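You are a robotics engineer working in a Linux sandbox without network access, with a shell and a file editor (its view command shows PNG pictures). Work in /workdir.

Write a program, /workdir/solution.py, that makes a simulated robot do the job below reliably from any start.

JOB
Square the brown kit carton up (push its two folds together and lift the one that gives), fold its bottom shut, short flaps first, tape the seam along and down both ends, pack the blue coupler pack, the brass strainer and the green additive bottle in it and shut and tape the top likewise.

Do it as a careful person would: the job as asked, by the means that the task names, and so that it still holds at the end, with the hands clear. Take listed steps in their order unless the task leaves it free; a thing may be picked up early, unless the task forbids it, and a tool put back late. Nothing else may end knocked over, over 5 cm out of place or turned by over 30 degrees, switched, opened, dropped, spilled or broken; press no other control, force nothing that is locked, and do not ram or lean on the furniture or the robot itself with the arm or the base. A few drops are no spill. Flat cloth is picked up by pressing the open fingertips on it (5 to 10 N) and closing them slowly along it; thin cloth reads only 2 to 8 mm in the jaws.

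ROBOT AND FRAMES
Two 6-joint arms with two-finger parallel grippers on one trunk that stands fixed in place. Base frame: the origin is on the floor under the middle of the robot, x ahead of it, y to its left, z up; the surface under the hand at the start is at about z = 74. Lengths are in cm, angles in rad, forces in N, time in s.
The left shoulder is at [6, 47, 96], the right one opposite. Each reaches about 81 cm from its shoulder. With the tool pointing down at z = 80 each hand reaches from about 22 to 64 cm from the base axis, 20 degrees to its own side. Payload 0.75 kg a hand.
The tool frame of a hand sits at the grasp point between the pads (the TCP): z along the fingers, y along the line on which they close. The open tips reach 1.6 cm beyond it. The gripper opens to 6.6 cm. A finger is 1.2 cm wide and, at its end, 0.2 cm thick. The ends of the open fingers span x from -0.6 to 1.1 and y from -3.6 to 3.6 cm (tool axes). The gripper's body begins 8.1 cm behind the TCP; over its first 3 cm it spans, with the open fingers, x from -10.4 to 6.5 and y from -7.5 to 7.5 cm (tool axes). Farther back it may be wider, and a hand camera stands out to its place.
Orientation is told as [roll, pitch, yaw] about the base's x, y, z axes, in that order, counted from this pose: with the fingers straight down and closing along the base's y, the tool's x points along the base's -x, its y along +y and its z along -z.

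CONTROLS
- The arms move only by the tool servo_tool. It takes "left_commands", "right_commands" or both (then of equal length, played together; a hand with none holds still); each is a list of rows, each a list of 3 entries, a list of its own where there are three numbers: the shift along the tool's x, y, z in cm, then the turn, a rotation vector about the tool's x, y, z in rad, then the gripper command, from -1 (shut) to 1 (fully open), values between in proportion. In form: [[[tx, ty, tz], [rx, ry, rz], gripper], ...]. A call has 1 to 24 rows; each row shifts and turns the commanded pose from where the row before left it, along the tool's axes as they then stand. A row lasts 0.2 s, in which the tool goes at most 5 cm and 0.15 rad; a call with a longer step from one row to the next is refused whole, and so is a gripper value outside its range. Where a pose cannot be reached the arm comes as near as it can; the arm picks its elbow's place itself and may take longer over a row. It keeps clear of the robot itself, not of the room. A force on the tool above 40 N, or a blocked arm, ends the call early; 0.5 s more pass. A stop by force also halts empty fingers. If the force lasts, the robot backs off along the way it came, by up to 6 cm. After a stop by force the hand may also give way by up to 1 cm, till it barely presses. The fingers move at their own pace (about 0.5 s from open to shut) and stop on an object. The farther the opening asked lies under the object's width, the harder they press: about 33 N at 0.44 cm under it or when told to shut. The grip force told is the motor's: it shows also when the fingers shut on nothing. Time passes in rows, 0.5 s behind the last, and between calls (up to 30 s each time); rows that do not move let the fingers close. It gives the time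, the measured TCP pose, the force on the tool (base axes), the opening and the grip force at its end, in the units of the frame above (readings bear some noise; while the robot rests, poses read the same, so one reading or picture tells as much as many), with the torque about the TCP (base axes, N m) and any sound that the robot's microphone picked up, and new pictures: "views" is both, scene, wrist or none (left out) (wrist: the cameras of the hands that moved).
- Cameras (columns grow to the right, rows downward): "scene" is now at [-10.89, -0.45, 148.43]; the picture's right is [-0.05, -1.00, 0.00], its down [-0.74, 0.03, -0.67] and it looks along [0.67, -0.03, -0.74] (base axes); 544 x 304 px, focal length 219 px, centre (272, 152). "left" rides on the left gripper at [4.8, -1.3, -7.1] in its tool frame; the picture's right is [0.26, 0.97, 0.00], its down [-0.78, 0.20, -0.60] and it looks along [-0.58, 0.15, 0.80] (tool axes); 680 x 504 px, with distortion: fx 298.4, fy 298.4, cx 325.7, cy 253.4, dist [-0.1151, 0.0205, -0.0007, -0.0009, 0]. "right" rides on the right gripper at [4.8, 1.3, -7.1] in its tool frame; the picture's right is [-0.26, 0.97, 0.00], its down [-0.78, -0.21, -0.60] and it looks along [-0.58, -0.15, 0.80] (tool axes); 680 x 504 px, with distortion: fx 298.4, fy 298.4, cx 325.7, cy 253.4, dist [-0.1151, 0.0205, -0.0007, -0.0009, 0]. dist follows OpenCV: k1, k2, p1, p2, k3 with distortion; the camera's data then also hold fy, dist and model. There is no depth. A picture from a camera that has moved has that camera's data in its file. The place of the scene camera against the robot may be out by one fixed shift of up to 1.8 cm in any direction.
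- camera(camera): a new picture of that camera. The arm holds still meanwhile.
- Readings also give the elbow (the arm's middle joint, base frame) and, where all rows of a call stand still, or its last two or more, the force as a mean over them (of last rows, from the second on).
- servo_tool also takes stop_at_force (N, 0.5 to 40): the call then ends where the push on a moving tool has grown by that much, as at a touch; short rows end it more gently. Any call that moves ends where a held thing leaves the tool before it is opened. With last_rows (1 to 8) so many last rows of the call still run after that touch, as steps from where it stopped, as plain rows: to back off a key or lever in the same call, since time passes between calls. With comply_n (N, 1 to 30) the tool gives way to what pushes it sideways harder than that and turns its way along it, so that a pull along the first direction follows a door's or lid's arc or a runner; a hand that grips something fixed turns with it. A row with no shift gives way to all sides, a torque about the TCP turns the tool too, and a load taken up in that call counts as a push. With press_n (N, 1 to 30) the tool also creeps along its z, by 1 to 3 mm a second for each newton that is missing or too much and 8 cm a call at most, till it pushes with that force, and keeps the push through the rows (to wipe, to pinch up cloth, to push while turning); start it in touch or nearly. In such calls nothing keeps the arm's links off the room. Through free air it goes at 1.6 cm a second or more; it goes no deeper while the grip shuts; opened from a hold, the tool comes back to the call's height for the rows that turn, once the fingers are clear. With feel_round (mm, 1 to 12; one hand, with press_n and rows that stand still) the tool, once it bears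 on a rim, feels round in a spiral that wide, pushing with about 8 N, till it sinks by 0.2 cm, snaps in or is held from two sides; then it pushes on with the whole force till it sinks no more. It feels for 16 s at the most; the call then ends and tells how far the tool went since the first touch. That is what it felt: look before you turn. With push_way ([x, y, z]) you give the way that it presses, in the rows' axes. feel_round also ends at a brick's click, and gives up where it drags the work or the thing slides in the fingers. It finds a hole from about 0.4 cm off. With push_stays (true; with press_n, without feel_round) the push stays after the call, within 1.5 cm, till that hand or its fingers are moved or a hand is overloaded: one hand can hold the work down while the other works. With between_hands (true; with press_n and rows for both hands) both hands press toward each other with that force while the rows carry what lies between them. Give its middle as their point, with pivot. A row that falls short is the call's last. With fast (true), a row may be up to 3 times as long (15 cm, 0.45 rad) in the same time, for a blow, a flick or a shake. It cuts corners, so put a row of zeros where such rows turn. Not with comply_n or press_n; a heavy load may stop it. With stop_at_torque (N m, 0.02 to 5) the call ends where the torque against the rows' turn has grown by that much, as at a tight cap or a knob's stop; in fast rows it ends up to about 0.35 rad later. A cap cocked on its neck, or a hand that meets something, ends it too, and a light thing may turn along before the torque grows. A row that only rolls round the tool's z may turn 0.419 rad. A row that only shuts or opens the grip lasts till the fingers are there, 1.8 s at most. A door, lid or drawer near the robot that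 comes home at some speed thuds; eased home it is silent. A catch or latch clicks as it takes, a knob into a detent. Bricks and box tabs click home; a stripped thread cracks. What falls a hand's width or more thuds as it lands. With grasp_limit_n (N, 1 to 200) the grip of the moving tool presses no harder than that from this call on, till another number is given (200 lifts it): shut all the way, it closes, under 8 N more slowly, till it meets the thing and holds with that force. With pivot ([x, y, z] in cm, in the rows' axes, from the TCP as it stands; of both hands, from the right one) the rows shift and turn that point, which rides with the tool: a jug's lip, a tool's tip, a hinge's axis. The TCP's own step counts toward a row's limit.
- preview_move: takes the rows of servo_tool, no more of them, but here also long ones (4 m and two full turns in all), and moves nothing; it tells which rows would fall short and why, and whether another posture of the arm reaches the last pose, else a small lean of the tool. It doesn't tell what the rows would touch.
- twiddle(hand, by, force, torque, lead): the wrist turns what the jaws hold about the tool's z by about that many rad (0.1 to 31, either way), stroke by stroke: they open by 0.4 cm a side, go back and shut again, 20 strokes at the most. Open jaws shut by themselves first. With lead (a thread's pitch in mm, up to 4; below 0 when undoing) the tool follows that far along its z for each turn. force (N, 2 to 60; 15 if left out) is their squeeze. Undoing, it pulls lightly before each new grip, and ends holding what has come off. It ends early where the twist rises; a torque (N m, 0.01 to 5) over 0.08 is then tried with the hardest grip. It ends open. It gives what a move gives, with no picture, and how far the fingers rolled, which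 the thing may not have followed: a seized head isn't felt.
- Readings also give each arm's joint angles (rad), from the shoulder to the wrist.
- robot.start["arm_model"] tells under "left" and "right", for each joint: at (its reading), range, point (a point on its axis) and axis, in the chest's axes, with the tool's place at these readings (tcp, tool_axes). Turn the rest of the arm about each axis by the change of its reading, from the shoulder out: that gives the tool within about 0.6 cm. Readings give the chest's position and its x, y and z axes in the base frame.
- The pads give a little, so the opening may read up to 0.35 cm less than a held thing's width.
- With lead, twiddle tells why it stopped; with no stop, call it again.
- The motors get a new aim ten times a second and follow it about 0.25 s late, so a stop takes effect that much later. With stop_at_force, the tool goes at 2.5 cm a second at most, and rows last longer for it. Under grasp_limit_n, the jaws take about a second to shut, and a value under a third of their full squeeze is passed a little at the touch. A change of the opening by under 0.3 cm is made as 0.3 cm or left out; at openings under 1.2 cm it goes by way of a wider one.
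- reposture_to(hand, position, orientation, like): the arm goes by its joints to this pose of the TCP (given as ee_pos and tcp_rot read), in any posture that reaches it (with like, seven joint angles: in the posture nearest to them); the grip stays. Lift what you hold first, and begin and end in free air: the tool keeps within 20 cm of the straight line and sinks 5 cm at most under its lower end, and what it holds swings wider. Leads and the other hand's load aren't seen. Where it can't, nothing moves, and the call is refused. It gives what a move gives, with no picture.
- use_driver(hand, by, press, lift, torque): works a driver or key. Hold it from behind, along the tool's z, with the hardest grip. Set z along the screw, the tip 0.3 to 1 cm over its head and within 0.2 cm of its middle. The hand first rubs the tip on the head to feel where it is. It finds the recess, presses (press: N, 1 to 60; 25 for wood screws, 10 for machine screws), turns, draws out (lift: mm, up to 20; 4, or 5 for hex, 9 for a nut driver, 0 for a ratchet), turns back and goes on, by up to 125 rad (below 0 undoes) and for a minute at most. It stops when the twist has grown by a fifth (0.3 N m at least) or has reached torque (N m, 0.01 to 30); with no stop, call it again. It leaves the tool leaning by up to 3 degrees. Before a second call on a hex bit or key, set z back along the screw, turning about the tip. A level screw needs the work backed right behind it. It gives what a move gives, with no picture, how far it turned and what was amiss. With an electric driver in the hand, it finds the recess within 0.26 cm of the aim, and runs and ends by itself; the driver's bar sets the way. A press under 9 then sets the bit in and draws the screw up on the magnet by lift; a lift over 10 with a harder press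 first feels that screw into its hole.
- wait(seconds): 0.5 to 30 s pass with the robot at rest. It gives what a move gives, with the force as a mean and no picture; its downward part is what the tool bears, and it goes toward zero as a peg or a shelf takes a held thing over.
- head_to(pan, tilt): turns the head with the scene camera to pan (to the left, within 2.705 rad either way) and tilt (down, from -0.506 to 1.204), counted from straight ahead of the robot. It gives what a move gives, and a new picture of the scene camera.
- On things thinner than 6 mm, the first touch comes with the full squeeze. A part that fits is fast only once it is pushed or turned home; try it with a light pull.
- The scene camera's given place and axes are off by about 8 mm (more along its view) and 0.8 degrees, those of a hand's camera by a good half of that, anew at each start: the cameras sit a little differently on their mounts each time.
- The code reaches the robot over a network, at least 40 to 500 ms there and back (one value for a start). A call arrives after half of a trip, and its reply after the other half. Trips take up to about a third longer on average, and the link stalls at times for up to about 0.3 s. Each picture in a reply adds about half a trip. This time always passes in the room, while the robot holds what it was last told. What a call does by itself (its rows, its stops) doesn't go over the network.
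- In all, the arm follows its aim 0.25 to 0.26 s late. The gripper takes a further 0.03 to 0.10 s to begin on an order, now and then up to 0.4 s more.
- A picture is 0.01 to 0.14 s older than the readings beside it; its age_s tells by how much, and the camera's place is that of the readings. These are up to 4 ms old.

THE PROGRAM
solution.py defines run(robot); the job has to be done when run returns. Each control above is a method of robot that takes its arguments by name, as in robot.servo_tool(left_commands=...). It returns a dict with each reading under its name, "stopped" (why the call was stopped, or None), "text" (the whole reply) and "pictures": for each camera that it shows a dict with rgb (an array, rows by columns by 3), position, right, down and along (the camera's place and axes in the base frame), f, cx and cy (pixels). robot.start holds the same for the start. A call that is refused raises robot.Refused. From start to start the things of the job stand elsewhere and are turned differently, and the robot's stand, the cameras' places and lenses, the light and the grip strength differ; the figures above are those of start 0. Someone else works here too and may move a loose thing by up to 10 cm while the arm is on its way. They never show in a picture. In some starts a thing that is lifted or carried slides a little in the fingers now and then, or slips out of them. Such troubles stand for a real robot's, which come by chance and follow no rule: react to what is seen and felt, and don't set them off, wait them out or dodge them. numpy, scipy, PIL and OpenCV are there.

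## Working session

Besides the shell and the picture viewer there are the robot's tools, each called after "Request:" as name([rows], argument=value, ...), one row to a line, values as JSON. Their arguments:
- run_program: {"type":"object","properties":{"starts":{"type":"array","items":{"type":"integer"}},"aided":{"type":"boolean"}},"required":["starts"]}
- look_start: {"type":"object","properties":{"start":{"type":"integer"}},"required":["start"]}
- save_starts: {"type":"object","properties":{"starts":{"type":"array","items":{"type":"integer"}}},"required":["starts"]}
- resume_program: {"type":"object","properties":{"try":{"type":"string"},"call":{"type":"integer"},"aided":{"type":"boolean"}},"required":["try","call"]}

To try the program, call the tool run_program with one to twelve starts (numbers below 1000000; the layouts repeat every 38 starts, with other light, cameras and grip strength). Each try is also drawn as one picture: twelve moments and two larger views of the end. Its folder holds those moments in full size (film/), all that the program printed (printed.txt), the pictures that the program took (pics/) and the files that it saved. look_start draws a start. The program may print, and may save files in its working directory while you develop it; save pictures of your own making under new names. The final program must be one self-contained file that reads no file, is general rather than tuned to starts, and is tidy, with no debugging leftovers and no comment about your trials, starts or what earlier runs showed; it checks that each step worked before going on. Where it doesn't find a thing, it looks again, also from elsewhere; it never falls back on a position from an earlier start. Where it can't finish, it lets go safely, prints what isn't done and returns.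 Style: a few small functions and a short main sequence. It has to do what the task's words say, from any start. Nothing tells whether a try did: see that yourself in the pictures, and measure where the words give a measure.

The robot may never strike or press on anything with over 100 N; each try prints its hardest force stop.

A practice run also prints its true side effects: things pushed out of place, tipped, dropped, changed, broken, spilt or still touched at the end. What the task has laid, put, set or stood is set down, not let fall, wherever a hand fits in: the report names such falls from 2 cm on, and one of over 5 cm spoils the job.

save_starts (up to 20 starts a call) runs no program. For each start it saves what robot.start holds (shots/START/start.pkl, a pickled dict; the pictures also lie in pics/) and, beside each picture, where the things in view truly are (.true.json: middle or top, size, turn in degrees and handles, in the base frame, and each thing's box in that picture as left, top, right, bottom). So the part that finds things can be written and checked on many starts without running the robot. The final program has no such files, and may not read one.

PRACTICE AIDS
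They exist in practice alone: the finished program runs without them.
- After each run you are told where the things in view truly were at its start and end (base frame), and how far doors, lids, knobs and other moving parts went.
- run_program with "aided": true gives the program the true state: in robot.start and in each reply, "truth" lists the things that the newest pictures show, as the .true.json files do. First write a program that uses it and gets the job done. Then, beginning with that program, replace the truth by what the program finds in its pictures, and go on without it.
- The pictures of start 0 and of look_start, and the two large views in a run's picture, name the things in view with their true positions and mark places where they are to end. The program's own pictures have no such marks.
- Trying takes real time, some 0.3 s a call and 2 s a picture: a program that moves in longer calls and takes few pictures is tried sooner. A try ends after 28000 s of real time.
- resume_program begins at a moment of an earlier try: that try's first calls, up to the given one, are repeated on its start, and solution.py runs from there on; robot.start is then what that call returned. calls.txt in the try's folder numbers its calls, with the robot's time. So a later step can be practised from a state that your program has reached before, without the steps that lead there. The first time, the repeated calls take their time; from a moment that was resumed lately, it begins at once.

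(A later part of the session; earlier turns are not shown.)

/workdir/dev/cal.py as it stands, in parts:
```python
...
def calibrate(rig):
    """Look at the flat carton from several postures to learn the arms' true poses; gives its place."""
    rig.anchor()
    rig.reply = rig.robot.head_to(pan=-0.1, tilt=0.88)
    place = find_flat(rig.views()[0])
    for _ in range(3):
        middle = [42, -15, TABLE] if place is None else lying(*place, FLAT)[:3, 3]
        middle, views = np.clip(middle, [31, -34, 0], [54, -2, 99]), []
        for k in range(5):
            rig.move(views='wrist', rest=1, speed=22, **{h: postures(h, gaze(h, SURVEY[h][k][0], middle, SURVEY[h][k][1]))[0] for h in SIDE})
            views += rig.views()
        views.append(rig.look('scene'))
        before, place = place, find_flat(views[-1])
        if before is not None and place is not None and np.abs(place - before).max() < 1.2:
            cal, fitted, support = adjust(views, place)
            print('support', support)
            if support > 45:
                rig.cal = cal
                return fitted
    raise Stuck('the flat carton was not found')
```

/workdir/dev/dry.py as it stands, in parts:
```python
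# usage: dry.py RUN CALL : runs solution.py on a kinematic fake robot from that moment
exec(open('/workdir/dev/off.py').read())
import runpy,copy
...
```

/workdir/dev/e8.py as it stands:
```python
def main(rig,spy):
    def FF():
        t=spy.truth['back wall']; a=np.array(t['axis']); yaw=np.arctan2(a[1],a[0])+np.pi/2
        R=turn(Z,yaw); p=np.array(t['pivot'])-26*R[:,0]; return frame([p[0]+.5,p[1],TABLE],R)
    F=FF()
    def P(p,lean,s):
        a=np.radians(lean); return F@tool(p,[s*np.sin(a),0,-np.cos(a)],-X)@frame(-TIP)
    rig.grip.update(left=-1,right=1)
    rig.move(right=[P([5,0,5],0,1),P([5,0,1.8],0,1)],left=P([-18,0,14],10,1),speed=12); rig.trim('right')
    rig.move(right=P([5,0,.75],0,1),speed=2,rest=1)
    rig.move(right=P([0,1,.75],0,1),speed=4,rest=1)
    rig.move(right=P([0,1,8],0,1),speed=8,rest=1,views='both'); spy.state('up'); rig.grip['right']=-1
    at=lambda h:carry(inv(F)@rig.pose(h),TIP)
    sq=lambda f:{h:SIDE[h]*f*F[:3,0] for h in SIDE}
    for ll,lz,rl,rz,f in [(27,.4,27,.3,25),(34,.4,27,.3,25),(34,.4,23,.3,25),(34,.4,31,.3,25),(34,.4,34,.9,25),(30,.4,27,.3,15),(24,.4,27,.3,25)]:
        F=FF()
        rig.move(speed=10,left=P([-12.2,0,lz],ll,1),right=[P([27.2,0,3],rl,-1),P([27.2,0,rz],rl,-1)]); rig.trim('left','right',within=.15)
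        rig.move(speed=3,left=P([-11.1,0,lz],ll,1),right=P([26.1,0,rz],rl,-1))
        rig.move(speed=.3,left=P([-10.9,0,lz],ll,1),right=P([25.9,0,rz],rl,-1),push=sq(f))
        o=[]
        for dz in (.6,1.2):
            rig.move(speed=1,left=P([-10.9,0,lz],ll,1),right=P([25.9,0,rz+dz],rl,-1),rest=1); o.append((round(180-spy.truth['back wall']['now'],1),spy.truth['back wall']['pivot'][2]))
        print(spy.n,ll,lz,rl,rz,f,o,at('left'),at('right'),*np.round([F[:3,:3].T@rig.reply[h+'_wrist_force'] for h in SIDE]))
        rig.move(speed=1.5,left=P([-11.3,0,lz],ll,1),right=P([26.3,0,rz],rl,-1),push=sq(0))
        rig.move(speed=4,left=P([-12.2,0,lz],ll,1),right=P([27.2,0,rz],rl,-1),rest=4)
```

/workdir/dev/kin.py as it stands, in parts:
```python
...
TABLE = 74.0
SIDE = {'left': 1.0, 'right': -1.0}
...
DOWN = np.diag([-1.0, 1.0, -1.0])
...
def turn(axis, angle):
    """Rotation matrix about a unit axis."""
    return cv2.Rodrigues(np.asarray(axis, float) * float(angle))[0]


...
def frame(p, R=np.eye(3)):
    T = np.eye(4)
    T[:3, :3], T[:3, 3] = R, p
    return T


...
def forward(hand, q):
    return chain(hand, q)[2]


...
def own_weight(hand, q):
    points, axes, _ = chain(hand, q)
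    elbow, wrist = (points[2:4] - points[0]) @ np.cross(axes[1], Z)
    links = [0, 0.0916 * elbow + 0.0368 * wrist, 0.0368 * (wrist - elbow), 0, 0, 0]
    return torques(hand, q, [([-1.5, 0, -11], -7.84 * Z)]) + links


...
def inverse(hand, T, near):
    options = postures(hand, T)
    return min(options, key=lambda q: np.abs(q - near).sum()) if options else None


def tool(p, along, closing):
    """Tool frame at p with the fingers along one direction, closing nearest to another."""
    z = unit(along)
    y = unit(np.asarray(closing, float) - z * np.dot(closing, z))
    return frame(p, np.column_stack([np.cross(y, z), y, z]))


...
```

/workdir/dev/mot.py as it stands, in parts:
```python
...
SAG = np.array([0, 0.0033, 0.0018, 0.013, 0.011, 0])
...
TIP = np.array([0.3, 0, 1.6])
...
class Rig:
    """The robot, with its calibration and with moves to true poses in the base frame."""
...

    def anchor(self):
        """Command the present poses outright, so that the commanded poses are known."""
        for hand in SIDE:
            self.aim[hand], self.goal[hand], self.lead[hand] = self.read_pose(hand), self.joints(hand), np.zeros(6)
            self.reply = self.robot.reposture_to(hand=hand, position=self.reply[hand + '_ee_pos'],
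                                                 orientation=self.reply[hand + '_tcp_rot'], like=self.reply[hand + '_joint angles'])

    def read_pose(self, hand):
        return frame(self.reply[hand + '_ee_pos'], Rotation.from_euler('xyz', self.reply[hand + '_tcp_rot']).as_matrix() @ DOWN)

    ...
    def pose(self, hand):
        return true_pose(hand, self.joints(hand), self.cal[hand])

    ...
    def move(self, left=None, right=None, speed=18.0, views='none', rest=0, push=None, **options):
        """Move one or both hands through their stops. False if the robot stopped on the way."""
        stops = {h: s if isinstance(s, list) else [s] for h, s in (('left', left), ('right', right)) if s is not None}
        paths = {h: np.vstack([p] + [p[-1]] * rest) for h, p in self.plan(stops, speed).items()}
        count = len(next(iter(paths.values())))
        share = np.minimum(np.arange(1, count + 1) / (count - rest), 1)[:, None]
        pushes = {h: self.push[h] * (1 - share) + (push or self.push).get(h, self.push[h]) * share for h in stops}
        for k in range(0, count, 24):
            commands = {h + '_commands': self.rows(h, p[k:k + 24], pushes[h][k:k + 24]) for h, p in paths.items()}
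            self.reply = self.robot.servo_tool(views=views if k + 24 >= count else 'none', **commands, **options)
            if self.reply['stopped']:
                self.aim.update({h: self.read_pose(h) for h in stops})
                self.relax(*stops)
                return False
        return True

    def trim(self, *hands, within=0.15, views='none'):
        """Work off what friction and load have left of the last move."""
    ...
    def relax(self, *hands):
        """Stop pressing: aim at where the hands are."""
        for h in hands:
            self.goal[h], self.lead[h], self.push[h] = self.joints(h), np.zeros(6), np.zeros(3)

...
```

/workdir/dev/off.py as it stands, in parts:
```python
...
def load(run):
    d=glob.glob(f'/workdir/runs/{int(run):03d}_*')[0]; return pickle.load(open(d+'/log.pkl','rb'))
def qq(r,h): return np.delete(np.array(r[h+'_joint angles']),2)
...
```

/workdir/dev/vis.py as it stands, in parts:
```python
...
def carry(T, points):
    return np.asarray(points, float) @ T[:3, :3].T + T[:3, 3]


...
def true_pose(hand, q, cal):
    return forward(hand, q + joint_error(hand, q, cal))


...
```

Request:
resume_program(try="008_start19", call=11, aided=true)

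```text
start 19: the program ran to its end; ended at 140 s after 73 calls; force stops 0; side effects: kit carton left is still touched; kit couplers is still touched; picture: runs/018_start19/film.png
truly, at the start (base frame, cm): brown kit carton middle [40.0, -7.5, 74.2], turned -90.0 degrees; blue coupler pack middle [53.9, 27.3, 75.7], turned -37.0 degrees; brown kit carton inside top [35.0, -7.5, 81.8], turned -90.0 degrees; brass strainer middle [57.4, 8.2, 75.2], turned 121.0 degrees; green additive bottle middle [30.4, 18.5, 77.9], turned 127.0 degrees; brown kit carton left bottom flap middle [31.0, -4.0, 74.8], turned to 0.0 degrees (shut 90.0, open 0.0); brown kit carton front bottom flap middle [30.6, -7.5, 74.2], turned to 0.0 degrees (shut 90.0, open 0.0); brown kit carton back bottom flap middle [30.6, -22.5, 75.1], turned to 0.0 degrees (shut 90.0, open 0.0); brown kit carton left wall middle [40.0, -4.0, 74.8], turned to 2.0 degrees (shut 90.0, open 0.0); brown kit carton back wall middle [40.0, -22.5, 75.1], turned to 178.0 degrees (shut 90.0, open 0.0); brown kit carton left top flap middle [49.0, -4.0, 74.8], turned to 0.0 degrees (shut 90.0, open 0.0); brown kit carton front top flap middle [49.4, -7.5, 74.2], turned to 0.0 degrees (shut 90.0, open 0.0); brown kit carton back top flap middle [49.4, -22.5, 75.1], turned to 0.0 degrees (shut 90.0, open 0.0)
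truly, at the end (base frame, cm): brown kit carton middle [50.1, 25.7, 74.2], turned -122.0 degrees; blue coupler pack middle [60.3, 35.4, 75.7], turned -32.0 degrees; brown kit carton inside top [45.9, 28.3, 81.8], turned -122.0 degrees; brass strainer middle [60.7, 8.3, 75.2], turned 119.0 degrees; green additive bottle middle [30.4, 24.9, 77.9], turned -155.0 degrees; brown kit carton left wall middle [51.9, 28.7, 74.8], turned to 2.0 degrees (shut 90.0, open 0.0); brown kit carton left bottom flap middle [44.3, 33.4, 74.8], turned to 0.0 degrees (shut 90.0, open 0.0); brown kit carton left top flap middle [59.6, 23.9, 74.8], turned to -0.2 degrees (shut 90.0, open 0.0); brown kit carton front bottom flap middle [42.1, 30.6, 74.2], turned to 0.0 degrees (shut 90.0, open 0.0); brown kit carton front top flap middle [58.1, 20.7, 74.2], turned to 0.0 degrees (shut 90.0, open 0.0); brown kit carton right wall middle [40.4, 9.9, 74.4], turned to 2.0 degrees (shut 90.0, open 0.0); brown kit carton right top flap middle [48.0, 5.2, 74.4], turned to -0.1 degrees (shut 90.0, open 0.0); brown kit carton back wall middle [42.2, 12.9, 75.1], turned to 178.0 degrees (shut 90.0, open 0.0); brown kit carton back top flap middle [50.2, 8.0, 75.1], turned to 0.1 degrees (shut 90.0, open 0.0); brown kit carton back bottom flap middle [34.2, 17.8, 75.1], turned to 0.1 degrees (shut 90.0, open 0.0); leaflet middle [77.9, -15.0, 87.3], turned -90.0 degrees
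truly, parts that move: brown kit carton left bottom flap turns from 90 (shut) to 0 (open) degrees: 0 at the start, 0 to 0 on the way, 0 at the end; brown kit carton front bottom flap turns from 90 (shut) to 0 (open) degrees: 0 at the start, 0 to 0 on the way, 0 at the end; brown kit carton back bottom flap turns from 90 (shut) to 0 (open) degrees: 0 at the start, 0 to 0.1 on the way, 0.1 at the end; brown kit carton left wall turns from 90 (shut) to 0 (open) degrees: 2 at the start, 2 to 2.1 on the way, 2 at the end; brown kit carton back wall turns from 90 (shut) to 0 (open) degrees: 178 at the start, 178 to 178 on the way, 178 at the end; brown kit carton left top flap turns from 90 (shut) to 0 (open) degrees: 0 at the start, -0.2 to 0 on the way, -0.2 at the end; brown kit carton front top flap turns from 90 (shut) to 0 (open) degrees: 0 at the start, 0 to 0 on the way, 0 at the end; brown kit carton back top flap turns from 90 (shut) to 0 (open) degrees: 0 at the start, 0 to 0.1 on the way, 0.1 at the end
16 up lew=2 ton[40.8, -4.9, 74.2] y-90 t0 |l [41.  10.7 89.8] e[ 0.2 -0.   0.3] F[-2.  0.  1.] w0.00 |r [41.8 -7.5 83.5] e[-0.  -0.  -0.1] F[ 0. -2. -3.] w6.60
22 27 0.4 27 0.3 25 [(2.0, 74.9), (2.0, 74.9)] [-7.55 -1.42  1.95] [23.34 -0.97  1.99] [-2. -1. -0.] [-1.  3. -2.]
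32 34 0.4 27 0.3 25 [(2.0, 74.9), (2.0, 74.9)] [-7.6  -1.29  1.66] [23.43 -1.08  2.2 ] [-1. -2.  1.] [ 0.  0. -3.]
42 34 0.4 23 0.3 25 [(2.0, 74.9), (2.0, 74.9)] [-7.7  -1.25  1.41] [23.05 -0.86  2.62] [-1. -1.  0.] [-2.  4. -3.]
52 34 0.4 31 0.3 25 [(2.0, 75.8), (2.0, 74.9)] [-7.56 -1.01  1.36] [23.13 -1.58  2.57] [-0. -2.  1.] [-1.  3. -2.]
62 34 0.4 34 0.9 25 [(2.0, 74.9), (2.0, 74.9)] [-7.65 -0.29  1.08] [23.46 -1.33  3.78] [-6.  5. 21.] [-2.  2. -2.]
72 30 0.4 27 0.3 15 [(2.0, 74.9), (2.0, 74.9)] [-8.78  0.12  1.19] [24.62 -0.43  2.6 ] [-4.  3.  8.] [-4.  3. -2.]
82 24 0.4 27 0.3 25 [(2.0, 74.9), (2.0, 74.9)] [-6.45  0.4   1.21] [23.64 -0.37  4.04] [-3.  3.  5.] [-4.  1. -3.]
```

```bash
cd /workdir; cat > tmp/k.py <<'E'
exec(open('dev/off.py').read())
for run,a,b in ((18,13,23),(16,37,50)):
  for e in load(run)[1:]:
    if not a<=e['n']<b: continue
    r=e['r']; t={t['name'].replace('brown kit carton ',''):t for t in r['truth']}
    o=[]
    for h in SIDE:
        q=qq(r,h); cal=e['rig']['cal'][h]; c=inverse(h,e['rig']['aim'][h],q); tip=lambda q:carry(true_pose(h,q,cal),TIP)
        o+=[h[0],tip(q),'e',(tip(q)-tip(e['rig']['goal'][h])).round(1),'c',(tip(c)-tip(q)).round(1),np.round(r[h+'_wrist_force']),(1000*(c-q)).astype(int)]
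    print(e['n'],t['back wall']['pivot'],*o)
E
python3 tmp/k.py
```

```text
13 [40.0, -33.5, 74.9] l [40.67 10.51 88.21] e [0.2 0.  0.2] c [ 0.3 -0.2  0.6] [-2.  2.  0.] [-2 -6 -9  1  1  3] r [ 40.52 -12.57  75.82] e [ 0.  -0.1  0. ] c [0.3 0.6 0.5] [-3. -3.  2.] [  4  -1 -16   1   1   5]
14 [40.0, -33.5, 74.9] l [40.67 10.51 88.21] e [0.2 0.  0.2] c [ 0.3 -0.2  0.6] [-3.  1. -0.] [-2 -6 -9  1  1  3] r [ 40.6  -12.48  75.23] e [0.1 0.  0.5] c [0.1 0.4 0. ] [-2. -2. 10.] [ 4  2 -5  1 -7  3]
15 [40.6, -30.9, 74.9] l [40.67 10.51 88.21] e [0.2 0.  0.2] c [ 0.3 -0.2  0.6] [-1.  2.  2.] [-2 -6 -9  1  1  3] r [41.63 -7.51 75.19] e [ 0.1 -0.   0.4] c [0.2 0.6 0.6] [-4. -5.  2.] [  5  -4 -13   0  -1   6]
16 [40.6, -30.9, 74.9] l [40.72 10.47 88.27] e [ 0.2 -0.   0.3] c [ 0.3 -0.1  0.6] [-2.  0.  1.] [-2 -6 -7  1  1  3] r [41.47 -7.52 81.9 ] e [-0.  -0.  -0.1] c [0.5 0.8 3. ] [ 0. -2. -3.] [  3 -47 -13  -1   2   3]
17 [40.6, -30.9, 74.9] l [41.19  7.34 74.46] e [0.1 0.  0.1] c [ 0.2 -0.   0.3] [ 1. -0.  2.] [-2 -7  2  4 -4  0] r [ 41.27 -32.04  74.64] e [0.2 0.1 0.3] c [ 0.3 -0.1 -0.1] [-2.  2.  6.] [-3  5 -4  7 -7 -3]
18 [40.6, -30.9, 74.9] l [41.22  7.37 74.47] e [0.1 0.1 0.1] c [ 0.2 -0.1  0.3] [ 2. -1.  1.] [ 0 -7  1 -2 -4  6] r [ 41.15 -32.03  74.25] e [ 0.1  0.1 -0.1] c [ 0.3 -0.1 -0. ] [-5.  2.  8.] [-3  1 -2  5 -9  3]
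19 [40.6, -30.9, 74.9] l [41.27  6.09 74.71] e [ 0.2 -0.1  0.3] c [ 0.2 -0.5  0.6] [-2.  3.  1.] [  2  -4 -11   2   3   2] r [ 41.24 -31.02  74.24] e [ 0.1 -0.  -0.1] c [0.6 0.2 0.4] [-2. -1.  1.] [ 2 -5 -9  6 -1  3]
20 [40.1, -28.2, 74.9] l [39.56  2.76 75.85] e [-1.5 -3.2  1.4] c [ 0.5 -0.7  1.4] [-1.  2.  1.] [  3 -19  -8   3 -10   1] r [ 40.49 -28.24  74.56] e [-0.6  2.6  0.3] c [0.5 0.4 0.6] [-2. -1.  1.] [  5 -11 -11  -3   4   7]
21 [40.1, -28.1, 74.9] l [39.66  2.7  75.91] e [-1.4 -3.3  1.5] c [ 0.4 -0.6  1.3] [-2.  3.  0.] [  3 -19  -6   3  -8   1] r [ 40.27 -28.18  75.5 ] e [-0.8  2.6  0.6] c [0.5 0.3 1.4] [ 2.  1. -3.] [  5 -35  -1  -5   4  11]
22 [40.1, -28.1, 74.9] l [39.68  2.65 75.95] e [-1.4 -3.3  1.6] c [ 0.4 -0.6  1.3] [-1.  2. -0.] [  3 -19  -5   1  -8   1] r [ 40.13 -28.24  75.99] e [-1.   2.6  0.5] c [0.5 0.4 1.4] [ 3.  1. -2.] [  5 -35  -3  -6   7   9]
37 [45.5, -32.2, 74.9] l [41.84  5.83 74.23] e [ 0.1  0.1 -0.1] c [ 0.3 -0.2  0.5] [-3.  4.  2.] [ 0 -8 -1  1 -4  2] r [ 46.26 -33.19  74.64] e [0.1 0.2 0.3] c [-0.8 -0.6 -1.4] [-2.  7. 21.] [-12  31   7  -1  -1   5]
38 [45.5, -32.4, 74.9] l [42.06  4.23 74.63] e [ 0.2 -0.   0.3] c [ 0.2 -0.6  0.7] [-4.  4.  2.] [  4  -4 -15  -4   6   6] r [ 46.52 -32.9   74.35] e [ 0.7 -1.   0.2] c [-1.1  1.1 -0.8] [ 2. -8. 21.] [24 15 12 18 -1 -1]
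39 [45.4, -32.5, 74.9] l [42.01  4.02 74.53] e [0.2 0.2 0.4] c [ 0.2 -0.8  0.6] [-6.  9.  3.] [  7  -1 -17   0   0   7] r [ 46.14 -32.54  74.31] e [ 0.8 -1.   0.2] c [-0.7  1.1  0.1] [ 9. -7. 11.] [23 -6 13 19  1  9]
40 [45.2, -32.6, 74.9] l [42.29  3.97 74.52] e [0.5 0.5 0.5] c [-0.1 -1.1  0.5] [-8. 16.  9.] [ 15   1 -17   7  -7   8] r [ 46.03 -32.54  74.34] e [ 0.8 -1.4  0.2] c [-0.4  1.6  0.8] [  7. -12.   5.] [ 30 -18   7  22   6  15]
41 [45.3, -32.7, 74.9] l [42.34  3.94 74.5 ] e [0.8 0.9 0.6] c [-0.3 -1.6  0.5] [-8. 23. 14.] [ 25   4 -19   5 -19  20] r [ 46.11 -32.57  74.32] e [ 0.9 -1.8  0.2] c [-0.2  2.   0.6] [ -1. -18.   4.] [40 -7 -5 25  6 17]
42 [45.0, -32.8, 75.1] l [42.46  3.94 74.45] e [1.2 1.  0.6] c [-0.7 -1.7  1.4] [-1. 14. 11.] [ 31 -21   0  11 -21  11] r [ 45.79 -32.65  74.45] e [ 0.7 -1.9  0. ] c [-0.2  2.1  1.5] [  7. -16.  -1.] [ 40 -33   3  25  12   9]
43 [45.5, -32.7, 75.1] l [42.54  3.86 74.52] e [1.8 1.3 0.8] c [-1.2 -2.   0.4] [-5. 25. 19.] [ 41   4 -15   6 -17  24] r [ 46.25 -32.72  74.5 ] e [ 0.9 -2.4  0.1] c [-0.5  2.6  0.5] [ -0. -21.   5.] [52 -1 -8 32  9 11]
44 [45.3, -32.8, 75.1] l [42.57  3.86 74.52] e [2.3 1.4 0.9] c [-1.7 -2.1  1.1] [ 2. 17. 13.] [ 46 -20   6  21 -16   4] r [ 46.02 -32.75  74.49] e [ 0.9 -2.4 -0.3] c [-0.5  2.6  1.5] [  7. -20.   0.] [ 52 -33   6  30  12  13]
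45 [45.4, -32.8, 75.2] l [42.64  3.87 74.47] e [2.8 1.8 0.9] c [-2.2 -2.5  0.1] [-4. 29. 19.] [ 58   5  -7  24 -16   5] r [ 46.17 -32.72  74.5 ] e [ 1.1 -2.7 -0.4] c [0.1 3.1 1.8] [  1. -24.  -2.] [ 59 -34  -6  39   4  18]
46 [45.4, -32.8, 75.7] l [42.53  3.9  74.51] e [3.2 1.9 1. ] c [-2.6 -2.7  0.9] [ 7. 18. 13.] [ 63 -13  -1  20  -2   6] r [ 46.16 -32.73  75.07] e [ 1.2 -2.7 -0.2] c [-0.4  3.   1.9] [  5. -21.  -2.] [ 60 -40   1  31  17  17]
47 [45.3, -32.8, 75.6] l [42.56  3.78 74.57] e [3.7 2.3 1.2] c [-3.1 -3.  -0.2] [-1. 30. 17.] [ 74  12 -12  15  -6  21] r [ 46.05 -32.77  74.98] e [ 1.2 -3.2 -0.1] c [-1.   3.3  0.7] [  3. -26.   2.] [ 69 -12   6  43   6  15]
48 [45.1, -32.8, 75.6] l [42.42  3.82 74.49] e [4.  2.4 1.3] c [-3.5 -3.1  0.7] [ 8. 19. 15.] [ 79 -10   0  24  -2   6] r [ 45.83 -32.8   74.97] e [ 1.  -3.2 -0.4] c [-0.4  3.5  1.9] [  3. -23.  -3.] [ 68 -40   2  42   9  13]
49 [45.5, -32.8, 75.8] l [42.42  3.82 74.49] e [4.4 2.8 1.4] c [-3.9 -3.5 -0.3] [ 0. 31. 19.] [ 91  16 -15  14  -6  26] r [ 46.21 -32.79  75.15] e [ 1.1 -3.6 -0.2] c [-0.6  3.9  1.1] [ -2. -28.   1.] [ 78 -11 -11  43  13  15]
```

```bash
cd /workdir; cat > dev/e8.py <<'E'
def main(rig,spy):
    def FF():
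        t=spy.truth['back wall']; a=np.array(t['axis']); yaw=np.arctan2(a[1],a[0])+np.pi/2
        R=turn(Z,yaw); p=np.array(t['pivot'])-26*R[:,0]; return frame([p[0]+.5,p[1],TABLE],R)
    def P(p,lean,s):
        a=np.radians(lean); return F@tool(p,[s*np.sin(a),0,-np.cos(a)],-X)@frame(-TIP)
    rig.grip.update(left=-1,right=-1)
    at=lambda h:carry(inv(F)@rig.pose(h),TIP)
    sq=lambda f,l,r:{'left':f*F[:3,0]-l*Z,'right':-f*F[:3,0]-r*Z}
    for ll,rl,f in [(27,27,25),(34,27,25),(24,27,25),(27,24,25),(27,31,25),(27,27,15),(30,25,25)]:
        F=FF(); lz=rz=.15
        rig.move(speed=10,left=[P([-12.2,0,2],ll,1),P([-12.2,0,lz],ll,1)],right=[P([27.2,0,3],rl,-1),P([27.2,0,rz],rl,-1)],push=sq(0,7,7),rest=1)
        rig.move(speed=2,left=P([-11.1,0,lz],ll,1),right=P([26.1,0,rz],rl,-1),push=sq(5,8,7)); z0=at('left')[2],at('right')[2]
        rig.move(speed=.2,left=P([-10.9,0,lz],ll,1),right=P([25.9,0,rz],rl,-1),push=sq(f,10,0))
        o=[]
        for dz in (.6,1.2):
            rig.move(speed=1,left=P([-10.9,0,lz],ll,1),right=P([25.9,0,rz+dz],rl,-1),rest=1); o.append((round(180-spy.truth['back wall']['now'],1),spy.truth['back wall']['pivot'][2]))
        print(spy.n,ll,rl,f,np.array(z0),o,at('left'),at('right'),*np.round([F[:3,:3].T@rig.reply[h+'_wrist_force'] for h in SIDE]))
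        if at('right')[0]-at('left')[0]<35: return
        rig.move(speed=1.5,left=P([-11.3,0,lz],ll,1),right=P([26.3,0,rz],rl,-1),push=sq(0,0,0))
        rig.move(speed=4,left=P([-12.5,0,1],ll,1),right=P([27.5,0,1],rl,-1),rest=4)
E
./mk -r 18 16 e8 | grep -v '^[0-9]'
```

```text
resume runs/018_start19 16
dry ok
```

Request:
resume_program(try="018_start19", call=16, aided=true)

```text
start 19: the program ran to its end; ended at 86 s after 21 calls; force stops 2, the hardest at 41 N; side effects: none; picture: runs/019_start19/film.png
truly, at the start (base frame, cm): brown kit carton middle [40.0, -7.5, 74.2], turned -90.0 degrees; blue coupler pack middle [53.9, 27.3, 75.7], turned -37.0 degrees; brown kit carton inside top [35.0, -7.5, 81.8], turned -90.0 degrees; brass strainer middle [57.4, 8.2, 75.2], turned 121.0 degrees; green additive bottle middle [30.4, 18.5, 77.9], turned 127.0 degrees; brown kit carton left bottom flap middle [31.0, -4.0, 74.8], turned to 0.0 degrees (shut 90.0, open 0.0); brown kit carton front bottom flap middle [30.6, -7.5, 74.2], turned to 0.0 degrees (shut 90.0, open 0.0); brown kit carton back bottom flap middle [30.6, -22.5, 75.1], turned to 0.0 degrees (shut 90.0, open 0.0); brown kit carton left wall middle [40.0, -4.0, 74.8], turned to 2.0 degrees (shut 90.0, open 0.0); brown kit carton back wall middle [40.0, -22.5, 75.1], turned to 178.0 degrees (shut 90.0, open 0.0); brown kit carton left top flap middle [49.0, -4.0, 74.8], turned to 0.0 degrees (shut 90.0, open 0.0); brown kit carton front top flap middle [49.4, -7.5, 74.2], turned to 0.0 degrees (shut 90.0, open 0.0); brown kit carton back top flap middle [49.4, -22.5, 75.1], turned to 0.0 degrees (shut 90.0, open 0.0)
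truly, at the end (base frame, cm): brown kit carton middle [41.4, -2.2, 74.2], turned -93.0 degrees; blue coupler pack middle [53.9, 27.3, 75.7], turned -37.0 degrees; brown kit carton inside top [36.4, -2.0, 81.8], turned -93.0 degrees; brass strainer middle [57.4, 8.2, 75.2], turned 121.0 degrees; green additive bottle middle [30.4, 18.5, 77.9], turned 127.0 degrees; brown kit carton left wall middle [41.5, 1.3, 74.8], turned to 2.0 degrees (shut 90.0, open 0.0); brown kit carton left bottom flap middle [32.6, 1.7, 74.8], turned to 0.0 degrees (shut 90.0, open 0.0); brown kit carton right wall middle [40.5, -20.7, 74.4], turned to 2.0 degrees (shut 90.0, open 0.0); brown kit carton front bottom flap middle [32.0, -1.8, 74.2], turned to 0.2 degrees (shut 90.0, open 0.0); brown kit carton left top flap middle [50.5, 0.9, 74.8], turned to 0.0 degrees (shut 90.0, open 0.0); brown kit carton back wall middle [40.7, -17.2, 75.1], turned to 178.0 degrees (shut 90.0, open 0.0); brown kit carton front top flap middle [50.8, -2.6, 74.2], turned to 0.1 degrees (shut 90.0, open 0.0); brown kit carton right bottom flap middle [31.6, -20.3, 74.4], turned to -0.0 degrees (shut 90.0, open 0.0); brown kit carton back top flap middle [50.1, -17.6, 75.1], turned to 0.0 degrees (shut 90.0, open 0.0); brown kit carton back bottom flap middle [31.3, -16.8, 75.1], turned to 0.0 degrees (shut 90.0, open 0.0); red tape gun middle [41.6, -49.3, 76.9], turned 4.0 degrees
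truly, parts that move: brown kit carton left bottom flap turns from 90 (shut) to 0 (open) degrees: 0 at the start, 0 to 0 on the way, 0 at the end; brown kit carton front bottom flap turns from 90 (shut) to 0 (open) degrees: 0 at the start, 0 to 0.2 on the way, 0.2 at the end; brown kit carton back bottom flap turns from 90 (shut) to 0 (open) degrees: 0 at the start, 0 to 0 on the way, 0 at the end; brown kit carton left wall turns from 90 (shut) to 0 (open) degrees: 2 at the start, 2 to 7.8 on the way, 2 at the end; brown kit carton back wall turns from 90 (shut) to 0 (open) degrees: 178 at the start, 172.2 to 178 on the way, 178 at the end; brown kit carton left top flap turns from 90 (shut) to 0 (open) degrees: 0 at the start, 0 to 0 on the way, 0 at the end; brown kit carton front top flap turns from 90 (shut) to 0 (open) degrees: 0 at the start, 0 to 0.1 on the way, 0.1 at the end; brown kit carton back top flap turns from 90 (shut) to 0 (open) degrees: 0 at the start, 0 to 0 on the way, 0 at the end
  STOPPED 18 stopped in row 3 (right hand): the force on the tool passed its limit at 41 N (the readings are from after the stop); the commanded pose is now the measured one
22 27 27 25 [0.26 0.28] [(2.0, 75.6), (2.0, 76.1)] [-10.59   0.28   0.52] [26.07  0.15  1.6 ] [-28.  -3.   5.] [27.  3. -4.]
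29 34 27 25 [0.78 0.1 ] [(5.4, 75.8), (7.8, 76.4)] [-10.69   0.14   0.51] [25.9   0.11  1.63] [-30.  -5.   5.] [27.  2. -0.]
  STOPPED 33 stopped in row 3 (right hand): the force on the tool passed its limit at 40 N (the readings are from after the stop); the commanded pose is now the measured one
37 24 27 25 [0.91 0.07] [(2.0, 74.9), (2.0, 74.9)] [-7.81 -1.48  1.8 ] [23.23 -0.62  2.45] [-2. -2.  1.] [-0.  3. -3.]
```

```bash
cd /workdir; sed -i 's/for run,a,b in .*/for run,a,b in [map(int,sys.argv[1:4])]:/' tmp/k.py; cp tmp/k.py dev/calls.py; python3 dev/calls.py 19 17 35
```

```text
17 [40.6, -30.9, 74.9] l [40.89  7.74 74.18] e [-0.2  0.4  0. ] c [ 0.4 -0.3 -0.3] [-13.  14.  20.] [  1  12  -9   7 -18   0] r [ 40.68 -32.16  73.95] e [-0.4 -0.1 -0.2] c [ 0.5 -0.1 -0.1] [-11.  -2.  15.] [ -3   3  -5  10 -13  -7]
18 [40.6, -30.9, 74.9] l [41.17  6.52 74.26] e [0.1 0.3 0.1] c [-0.5 -1.1 -0. ] [-2.  2.  4.] [ 21   7 -10   7 -11  -3] r [ 40.81 -31.91  74.28] e [-0.3 -0.9  0.1] c [ 0.5  1.5 -0.2] [2. 0. 0.] [ 40  13 -18  21 -22   5]
19 [41.0, -31.1, 74.9] l [41.28  5.65 74.62] e [ 0.2 -0.4  0.4] c [-1.2 -2.5  0.8] [-1. 24.  2.] [ 44   0 -20  38 -10  -6] r [ 41.42 -31.11  74.39] e [ 0.4 -0.1  0.2] c [-0.3  2.6  0.6] [ -3. -23.   3.] [ 54  -1 -14  36  14   6]
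20 [41.1, -31.1, 74.9] l [41.25  5.68 74.51] e [ 0.1 -0.3  0.4] c [-1.6 -3.1  1. ] [-4. 30.  4.] [ 55   0 -24  43 -14  -7] r [ 41.48 -31.08  74.36] e [ 0.4 -0.3  0.2] c [-0.5  3.2  0.7] [ -2. -28.   4.] [ 68   0 -18  44  19   9]
21 [41.0, -31.0, 75.6] l [41.34  5.7  74.52] e [ 0.2 -0.3  0.4] c [-1.6 -3.1  1. ] [-2. 28.  3.] [ 55   0 -23  48 -12  -7] r [ 41.45 -31.05  75.07] e [ 0.4 -0.2  0.3] c [-0.7  3.2  1.6] [  4. -27.  -3.] [ 68 -30  -5  33  29  15]
22 [40.8, -31.0, 76.1] l [41.38  5.69 74.52] e [ 0.3 -0.3  0.4] c [-1.7 -3.1  1. ] [-3. 28.  5.] [ 55   0 -23  48 -10  -7] r [ 41.25 -30.97  75.6 ] e [ 0.1 -0.2  0.3] c [-0.6  3.1  1.6] [  3. -27.  -4.] [ 64 -30  -5  40  28   2]
23 [40.6, -31.0, 74.9] l [41.63  6.28 75.02] e [ 0.5 -0.1  0.9] c [ 0.3 -0.3  1.4] [ 3. -3. -2.] [  0 -27   4   4  -1   2] r [ 41.26 -31.45  74.43] e [ 0.2 -0.2  0.3] c [-0.1  0.1 -0.2] [2. 0. 1.] [ 0  8 -3  9  4 -6]
24 [40.6, -31.0, 74.9] l [41.52  7.5  75.84] e [ 0.4 -0.1  0.8] c [ 0.1 -0.3  1.3] [ 3. -4. -2.] [  0 -27   5   8   3  -5] r [ 41.19 -32.63  75.23] e [ 0.1 -0.2  0.2] c [0.3 0.2 1.1] [ 2.  1. -2.] [  0 -26   0   5  11   3]
25 [40.6, -31.0, 74.9] l [42.19  7.29 74.65] e [0.3 0.1 0.5] c [ 0.  -0.1 -0.6] [-3.  2.  2.] [ 0 16 -5 10 -7 -6] r [ 40.89 -32.39  74.08] e [-0.2 -0.2 -0.1] c [ 0.2  0.2 -0.2] [-4. -2.  8.] [  3  10 -10   5   0  -1]
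26 [40.6, -31.1, 74.9] l [41.69  5.66 74.78] e [-0.2 -0.4  0.6] c [-0.2 -0.3 -0.6] [-3.  5.  3.] [  4  18 -11  11   1  -3] r [ 41.1  -31.15  74.1 ] e [ 0.  -0.  -0.1] c [0.2 0.7 0. ] [-4. -4.  2.] [ 10   8 -11  15   5  -3]
27 [40.8, -31.1, 74.9] l [41.93  5.7  74.55] e [ 0.1 -0.2  0.4] c [-1.9 -3.   0.7] [-4. 32.  4.] [ 58   5 -23  45   0  -6] r [ 41.21 -31.03  74.12] e [ 0.1 -0.1 -0. ] c [-0.1  3.   1. ] [ -3. -28.   2.] [ 62  -6 -20  45  19   8]
28 [40.8, -31.0, 75.8] l [41.94  5.69 74.5 ] e [ 0.1 -0.2  0.3] c [-1.9 -3.   0.8] [-4. 31.  4.] [ 58   3 -21  46  -1  -8] r [ 41.29 -30.96  74.96] e [ 0.2 -0.1  0.2] c [-0.5  3.   1.7] [  2. -27.  -2.] [ 61 -34  -4  39  28  14]
29 [40.8, -30.9, 76.4] l [41.97  5.68 74.51] e [ 0.1 -0.2  0.4] c [-1.9 -3.   0.8] [-4. 30.  5.] [ 58   3 -20  48  -1  -8] r [ 41.22 -30.91  75.63] e [ 0.1 -0.   0.3] c [-0.5  2.9  1.6] [  2. -27.  -0.] [ 61 -31  -6  33  27  20]
30 [40.6, -31.1, 74.9] l [42.33  6.04 75.12] e [ 0.5 -0.3  1. ] c [ 0.3 -0.1  1.3] [ 4. -3. -2.] [ -1 -27   7   3  -1  -2] r [ 41.12 -31.49  74.43] e [ 0.  -0.2  0.3] c [ 0.   0.1 -0.2] [ 0. -0.  2.] [ 1  8 -3  4 -1  2]
31 [40.6, -31.1, 74.9] l [42.27  7.36 75.96] e [ 0.4 -0.1  1. ] c [ 0.2 -0.2  1.2] [ 3. -3. -3.] [  0 -25   4   2   2  -6] r [ 41.15 -32.66  75.32] e [ 0.1 -0.2  0.3] c [0.4 0.2 1. ] [ 2.  1. -3.] [  1 -25   1   0   6   7]
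32 [40.6, -31.1, 74.9] l [42.06  7.18 74.62] e [0.2 0.1 0.5] c [-0.1 -0.3 -0.6] [-2.  4.  2.] [ 5 15 -8  4 -5 -2] r [ 40.95 -32.47  74.06] e [-0.1 -0.2 -0.1] c [ 0.4  0.2 -0.1] [-4. -0.  5.] [  5   8 -15  -3  -1  11]
33 [40.6, -31.3, 74.9] l [41.65  5.51 74.91] e [-0.2 -0.5  0.8] c [-0.2 -0.3 -0.7] [-1.  1. -1.] [  4  20 -15   3   7  -2] r [ 41.22 -32.01  74.07] e [ 0.1 -0.8 -0.1] c [0.  1.4 0. ] [ 1.  0. -0.] [ 33   8 -16  13   2   7]
34 [40.2, -28.5, 74.9] l [40.35  3.03 75.67] e [-1.5 -2.7  1.5] c [ 0.1 -0.4 -0.2] [-2.  3.  0.] [  3  12 -16   1   0   4] r [ 40.58 -28.65  74.72] e [-0.5  2.4  0.6] c [0.4 0.4 0.4] [-2. -0. -0.] [ 4 -4 -8  8  1 -2]
```

```bash
cd /workdir; python3 - <<'E'
s=open('dev/mot.py').read()
a=s.index("    def anchor"); b=s.index("    def read_pose")
s=s[:a]+'''    def anchor(self, *hands):
        """Command the present poses outright, so that the commanded poses are known."""
        for hand in hands:
            self.relax(hand)
            q = self.goal[hand] - SAG * own_weight(hand, self.goal[hand])
            T = self.aim[hand] = forward(hand, q)
            try:
                self.reply = self.robot.reposture_to(hand=hand, position=T[:3, 3].tolist(), like=np.insert(q, 2, 0).tolist(),
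                                                     orientation=Rotation.from_matrix(T[:3, :3] @ DOWN).as_euler('xyz').tolist())
            except self.robot.Refused:
                print('anchor refused')
                self.aim[hand] = self.read_pose(hand)

'''+s[b:]
s=s.replace("""                self.aim.update({h: self.read_pose(h) for h in stops})
                self.relax(*stops)
""","""                self.anchor(*stops)
""")
open('dev/mot.py','w').write(s)
s=open('dev/cal.py').read().replace("rig.anchor()","rig.anchor(*SIDE)"); open('dev/cal.py','w').write(s)
E
cat > dev/e8.py <<'E'
def main(rig,spy):
    def FF():
        t=spy.truth['back wall']; a=np.array(t['axis']); yaw=np.arctan2(a[1],a[0])+np.pi/2
        R=turn(Z,yaw); p=np.array(t['pivot'])-26*R[:,0]; return frame([p[0]+.5,p[1],TABLE],R)
    def P(p,lean,s):
        a=np.radians(lean); return F@tool(p,[s*np.sin(a),0,-np.cos(a)],-X)@frame(-TIP)
    rig.grip.update(left=-1,right=-1)
    at=lambda h:carry(inv(F)@rig.pose(h),TIP)
    sq=lambda f,l,r:{'left':f*F[:3,0]-l*Z,'right':-f*F[:3,0]-r*Z}
    for ll,rl,f in [(34,27,22),(40,27,22),(36,22,22),(36,31,22),(36,26,12),(36,17,22)]:
        F=FF()
        rig.move(speed=10,left=[P([-11.7,0,2],ll,1),P([-11.7,0,1],ll,1)],right=[P([27.2,0,3],rl,-1),P([27.2,0,1],rl,-1)])
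        rig.move(speed=2,left=P([-11.7,0,-.2],ll,1),right=P([27.2,0,-.2],rl,-1),rest=1); lz,rz=at('left')[2],at('right')[2]+.35
        rig.move(speed=2,right=P([27.2,0,rz],rl,-1)); rig.trim('right')
        u=at('left')[0]+.2
        rig.move(speed=2,right=P([u+36.8,0,rz],rl,-1)); z0=lz,rz,at('left')[2],at('right')[2]
        rig.move(speed=.2,left=P([u,0,lz+.15],ll,1),right=P([u+36.8,0,rz],rl,-1),push=sq(f,3,0))
        o=[]
        for dz in (.5,1.1):
            rig.move(speed=1,left=P([u,0,lz+.15],ll,1),right=P([u+36.8,0,rz+dz],rl,-1),rest=1); o.append((round(180-spy.truth['back wall']['now'],1),spy.truth['back wall']['pivot'][2]))
        print(spy.n,ll,rl,f,np.array(z0),o,at('left'),at('right'),*np.round([F[:3,:3].T@rig.reply[h+'_wrist_force'] for h in SIDE]))
        if at('right')[0]-at('left')[0]<35: return
        rig.move(speed=1.5,left=P([u-.3,0,lz+.2],ll,1),right=P([u+37.3,0,rz],rl,-1),push=sq(0,0,0))
        rig.move(speed=4,left=P([u-1,0,1],ll,1),right=P([u+38.5,0,1],rl,-1),rest=4)
E
./mk -r 18 16 e8 | grep -v '^[0-9]'
```

```text
resume runs/018_start19 16
dry ok
```

Request:
resume_program(try="018_start19", call=16, aided=true)

```text
start 19: the program ran to its end; ended at 150 s after 61 calls; force stops 0; side effects: kit carton is still touched; picture: runs/020_start19/film.png
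truly, at the start (base frame, cm): brown kit carton middle [40.0, -7.5, 74.2], turned -90.0 degrees; blue coupler pack middle [53.9, 27.3, 75.7], turned -37.0 degrees; brown kit carton inside top [35.0, -7.5, 81.8], turned -90.0 degrees; brass strainer middle [57.4, 8.2, 75.2], turned 121.0 degrees; green additive bottle middle [30.4, 18.5, 77.9], turned 127.0 degrees; brown kit carton left bottom flap middle [31.0, -4.0, 74.8], turned to 0.0 degrees (shut 90.0, open 0.0); brown kit carton front bottom flap middle [30.6, -7.5, 74.2], turned to 0.0 degrees (shut 90.0, open 0.0); brown kit carton back bottom flap middle [30.6, -22.5, 75.1], turned to 0.0 degrees (shut 90.0, open 0.0); brown kit carton left wall middle [40.0, -4.0, 74.8], turned to 2.0 degrees (shut 90.0, open 0.0); brown kit carton back wall middle [40.0, -22.5, 75.1], turned to 178.0 degrees (shut 90.0, open 0.0); brown kit carton left top flap middle [49.0, -4.0, 74.8], turned to 0.0 degrees (shut 90.0, open 0.0); brown kit carton front top flap middle [49.4, -7.5, 74.2], turned to 0.0 degrees (shut 90.0, open 0.0); brown kit carton back top flap middle [49.4, -22.5, 75.1], turned to 0.0 degrees (shut 90.0, open 0.0)
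truly, at the end (base frame, cm): brown kit carton middle [39.4, 5.2, 74.4], turned -90.0 degrees; blue coupler pack middle [53.9, 27.3, 75.7], turned -37.0 degrees; brown kit carton inside top [34.4, 5.0, 82.1], turned -90.0 degrees; brass strainer middle [57.4, 8.2, 75.2], turned 121.0 degrees; green additive bottle middle [30.4, 18.8, 77.9], turned 128.0 degrees; brown kit carton left wall middle [39.4, 8.7, 75.2], turned to 2.0 degrees (shut 90.0, open 0.0); brown kit carton right wall middle [39.5, -13.3, 74.3], turned to 2.0 degrees (shut 90.0, open 0.0); brown kit carton left top flap middle [48.4, 8.8, 75.2], turned to -0.2 degrees (shut 90.0, open 0.0); brown kit carton left bottom flap middle [30.4, 8.7, 75.1], turned to 0.0 degrees (shut 90.0, open 0.0); brown kit carton right bottom flap middle [30.5, -13.3, 74.3], turned to 0.3 degrees (shut 90.0, open 0.0); brown kit carton back wall middle [39.4, -9.8, 75.0], turned to 178.0 degrees (shut 90.0, open 0.0); brown kit carton front top flap middle [48.8, 5.3, 74.5], turned to 0.6 degrees (shut 90.0, open 0.0); brown kit carton front bottom flap middle [30.0, 5.2, 74.4], turned to 0.4 degrees (shut 90.0, open 0.0); brown kit carton back top flap middle [48.8, -9.7, 75.0], turned to -0.0 degrees (shut 90.0, open 0.0); brown kit carton back bottom flap middle [30.1, -9.8, 75.0], turned to 0.1 degrees (shut 90.0, open 0.0); red tape gun middle [41.6, -50.1, 76.9], turned 5.0 degrees
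truly, parts that move: brown kit carton left bottom flap turns from 90 (shut) to 0 (open) degrees: 0 at the start, 0 to 0 on the way, 0 at the end; brown kit carton front bottom flap turns from 90 (shut) to 0 (open) degrees: 0 at the start, 0 to 0.4 on the way, 0.4 at the end; brown kit carton back bottom flap turns from 90 (shut) to 0 (open) degrees: 0 at the start, 0 to 0.1 on the way, 0.1 at the end; brown kit carton left wall turns from 90 (shut) to 0 (open) degrees: 2 at the start, 2 to 5.9 on the way, 2 at the end; brown kit carton back wall turns from 90 (shut) to 0 (open) degrees: 178 at the start, 174.1 to 178 on the way, 178 at the end; brown kit carton left top flap turns from 90 (shut) to 0 (open) degrees: 0 at the start, -0.2 to 0 on the way, -0.2 at the end; brown kit carton front top flap turns from 90 (shut) to 0 (open) degrees: 0 at the start, 0 to 0.6 on the way, 0.6 at the end; brown kit carton back top flap turns from 90 (shut) to 0 (open) degrees: 0 at the start, -0.1 to 0.1 on the way, -0 at the end
23 34 27 22 [0.31 0.62 0.28 0.64] [(4.3, 75.5), (5.9, 75.9)] [-11.28   0.16   0.37] [25.34 -0.1   1.77] [-24.  -1.  -1.] [22.  2. -2.]
32 40 27 22 [0.28 0.34 0.29 0.31] [(2.0, 75.4), (2.0, 76.1)] [-11.16   0.36   0.52] [25.48 -0.17  1.46] [-24.  -1.  -3.] [23.  3. -4.]
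42 36 22 22 [0.28 0.34 0.27 0.39] [(2.0, 75.4), (2.0, 76.0)] [-11.15   0.23   0.35] [25.59  0.08  1.4 ] [-25.   0.  -3.] [24.  3. -2.]
53 36 31 22 [0.32 0.41 0.27 0.34] [(2.0, 75.4), (2.0, 76.0)] [-11.16   0.13   0.4 ] [25.44 -0.27  1.32] [-24.   2.  -4.] [23.  3. -3.]
65 36 26 12 [0.31 0.4  0.31 0.25] [(2.0, 75.4), (2.0, 76.0)] [-11.1    0.2    0.42] [25.55 -0.24  1.39] [-11.   2.  -3.] [ 9.  3. -3.]
75 36 17 22 [0.24 0.38 0.27 0.35] [(2.0, 75.2), (2.0, 76.0)] [-11.36   0.21   0.33] [25.31  0.33  1.49] [-26.   0.  -3.] [24.  2. -3.]
```

```bash
cd /workdir; python3 - <<'E'
s=open('dev/e8.py').read()
s=s.replace("for ll,rl,f in [(34,27,22),(40,27,22),(36,22,22),(36,31,22),(36,26,12),(36,17,22)]","for ll,rl,up,f in [(36,36,.7,22),(36,36,.5,22),(36,36,.9,22),(36,36,.7,14),(36,28,.75,22),(30,32,.7,28),(42,42,.65,22)]")
s=s.replace("at('right')[2]+.35","at('right')[2]+up").replace("print(spy.n,ll,rl,f","print(spy.n,ll,rl,up,f").replace("rig.trim('right')","rig.trim('right',within=.1)")
s=s.replace("left=P([u-.3,0,lz+.2],ll,1),right=P([u+37.3,0,rz],rl,-1)","left=P([u+1,0,lz+.2],ll,1),right=P([u+38.3,0,rz],rl,-1)").replace("P([u-1,0,1]","P([u,0,1]").replace("u+38.5","u+39.5")
open('dev/e8.py','w').write(s)
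E
./mk -r 20 44 e8 | grep -v '^[0-9]'
```

```text
resume runs/020_start19 44
dry ok
```

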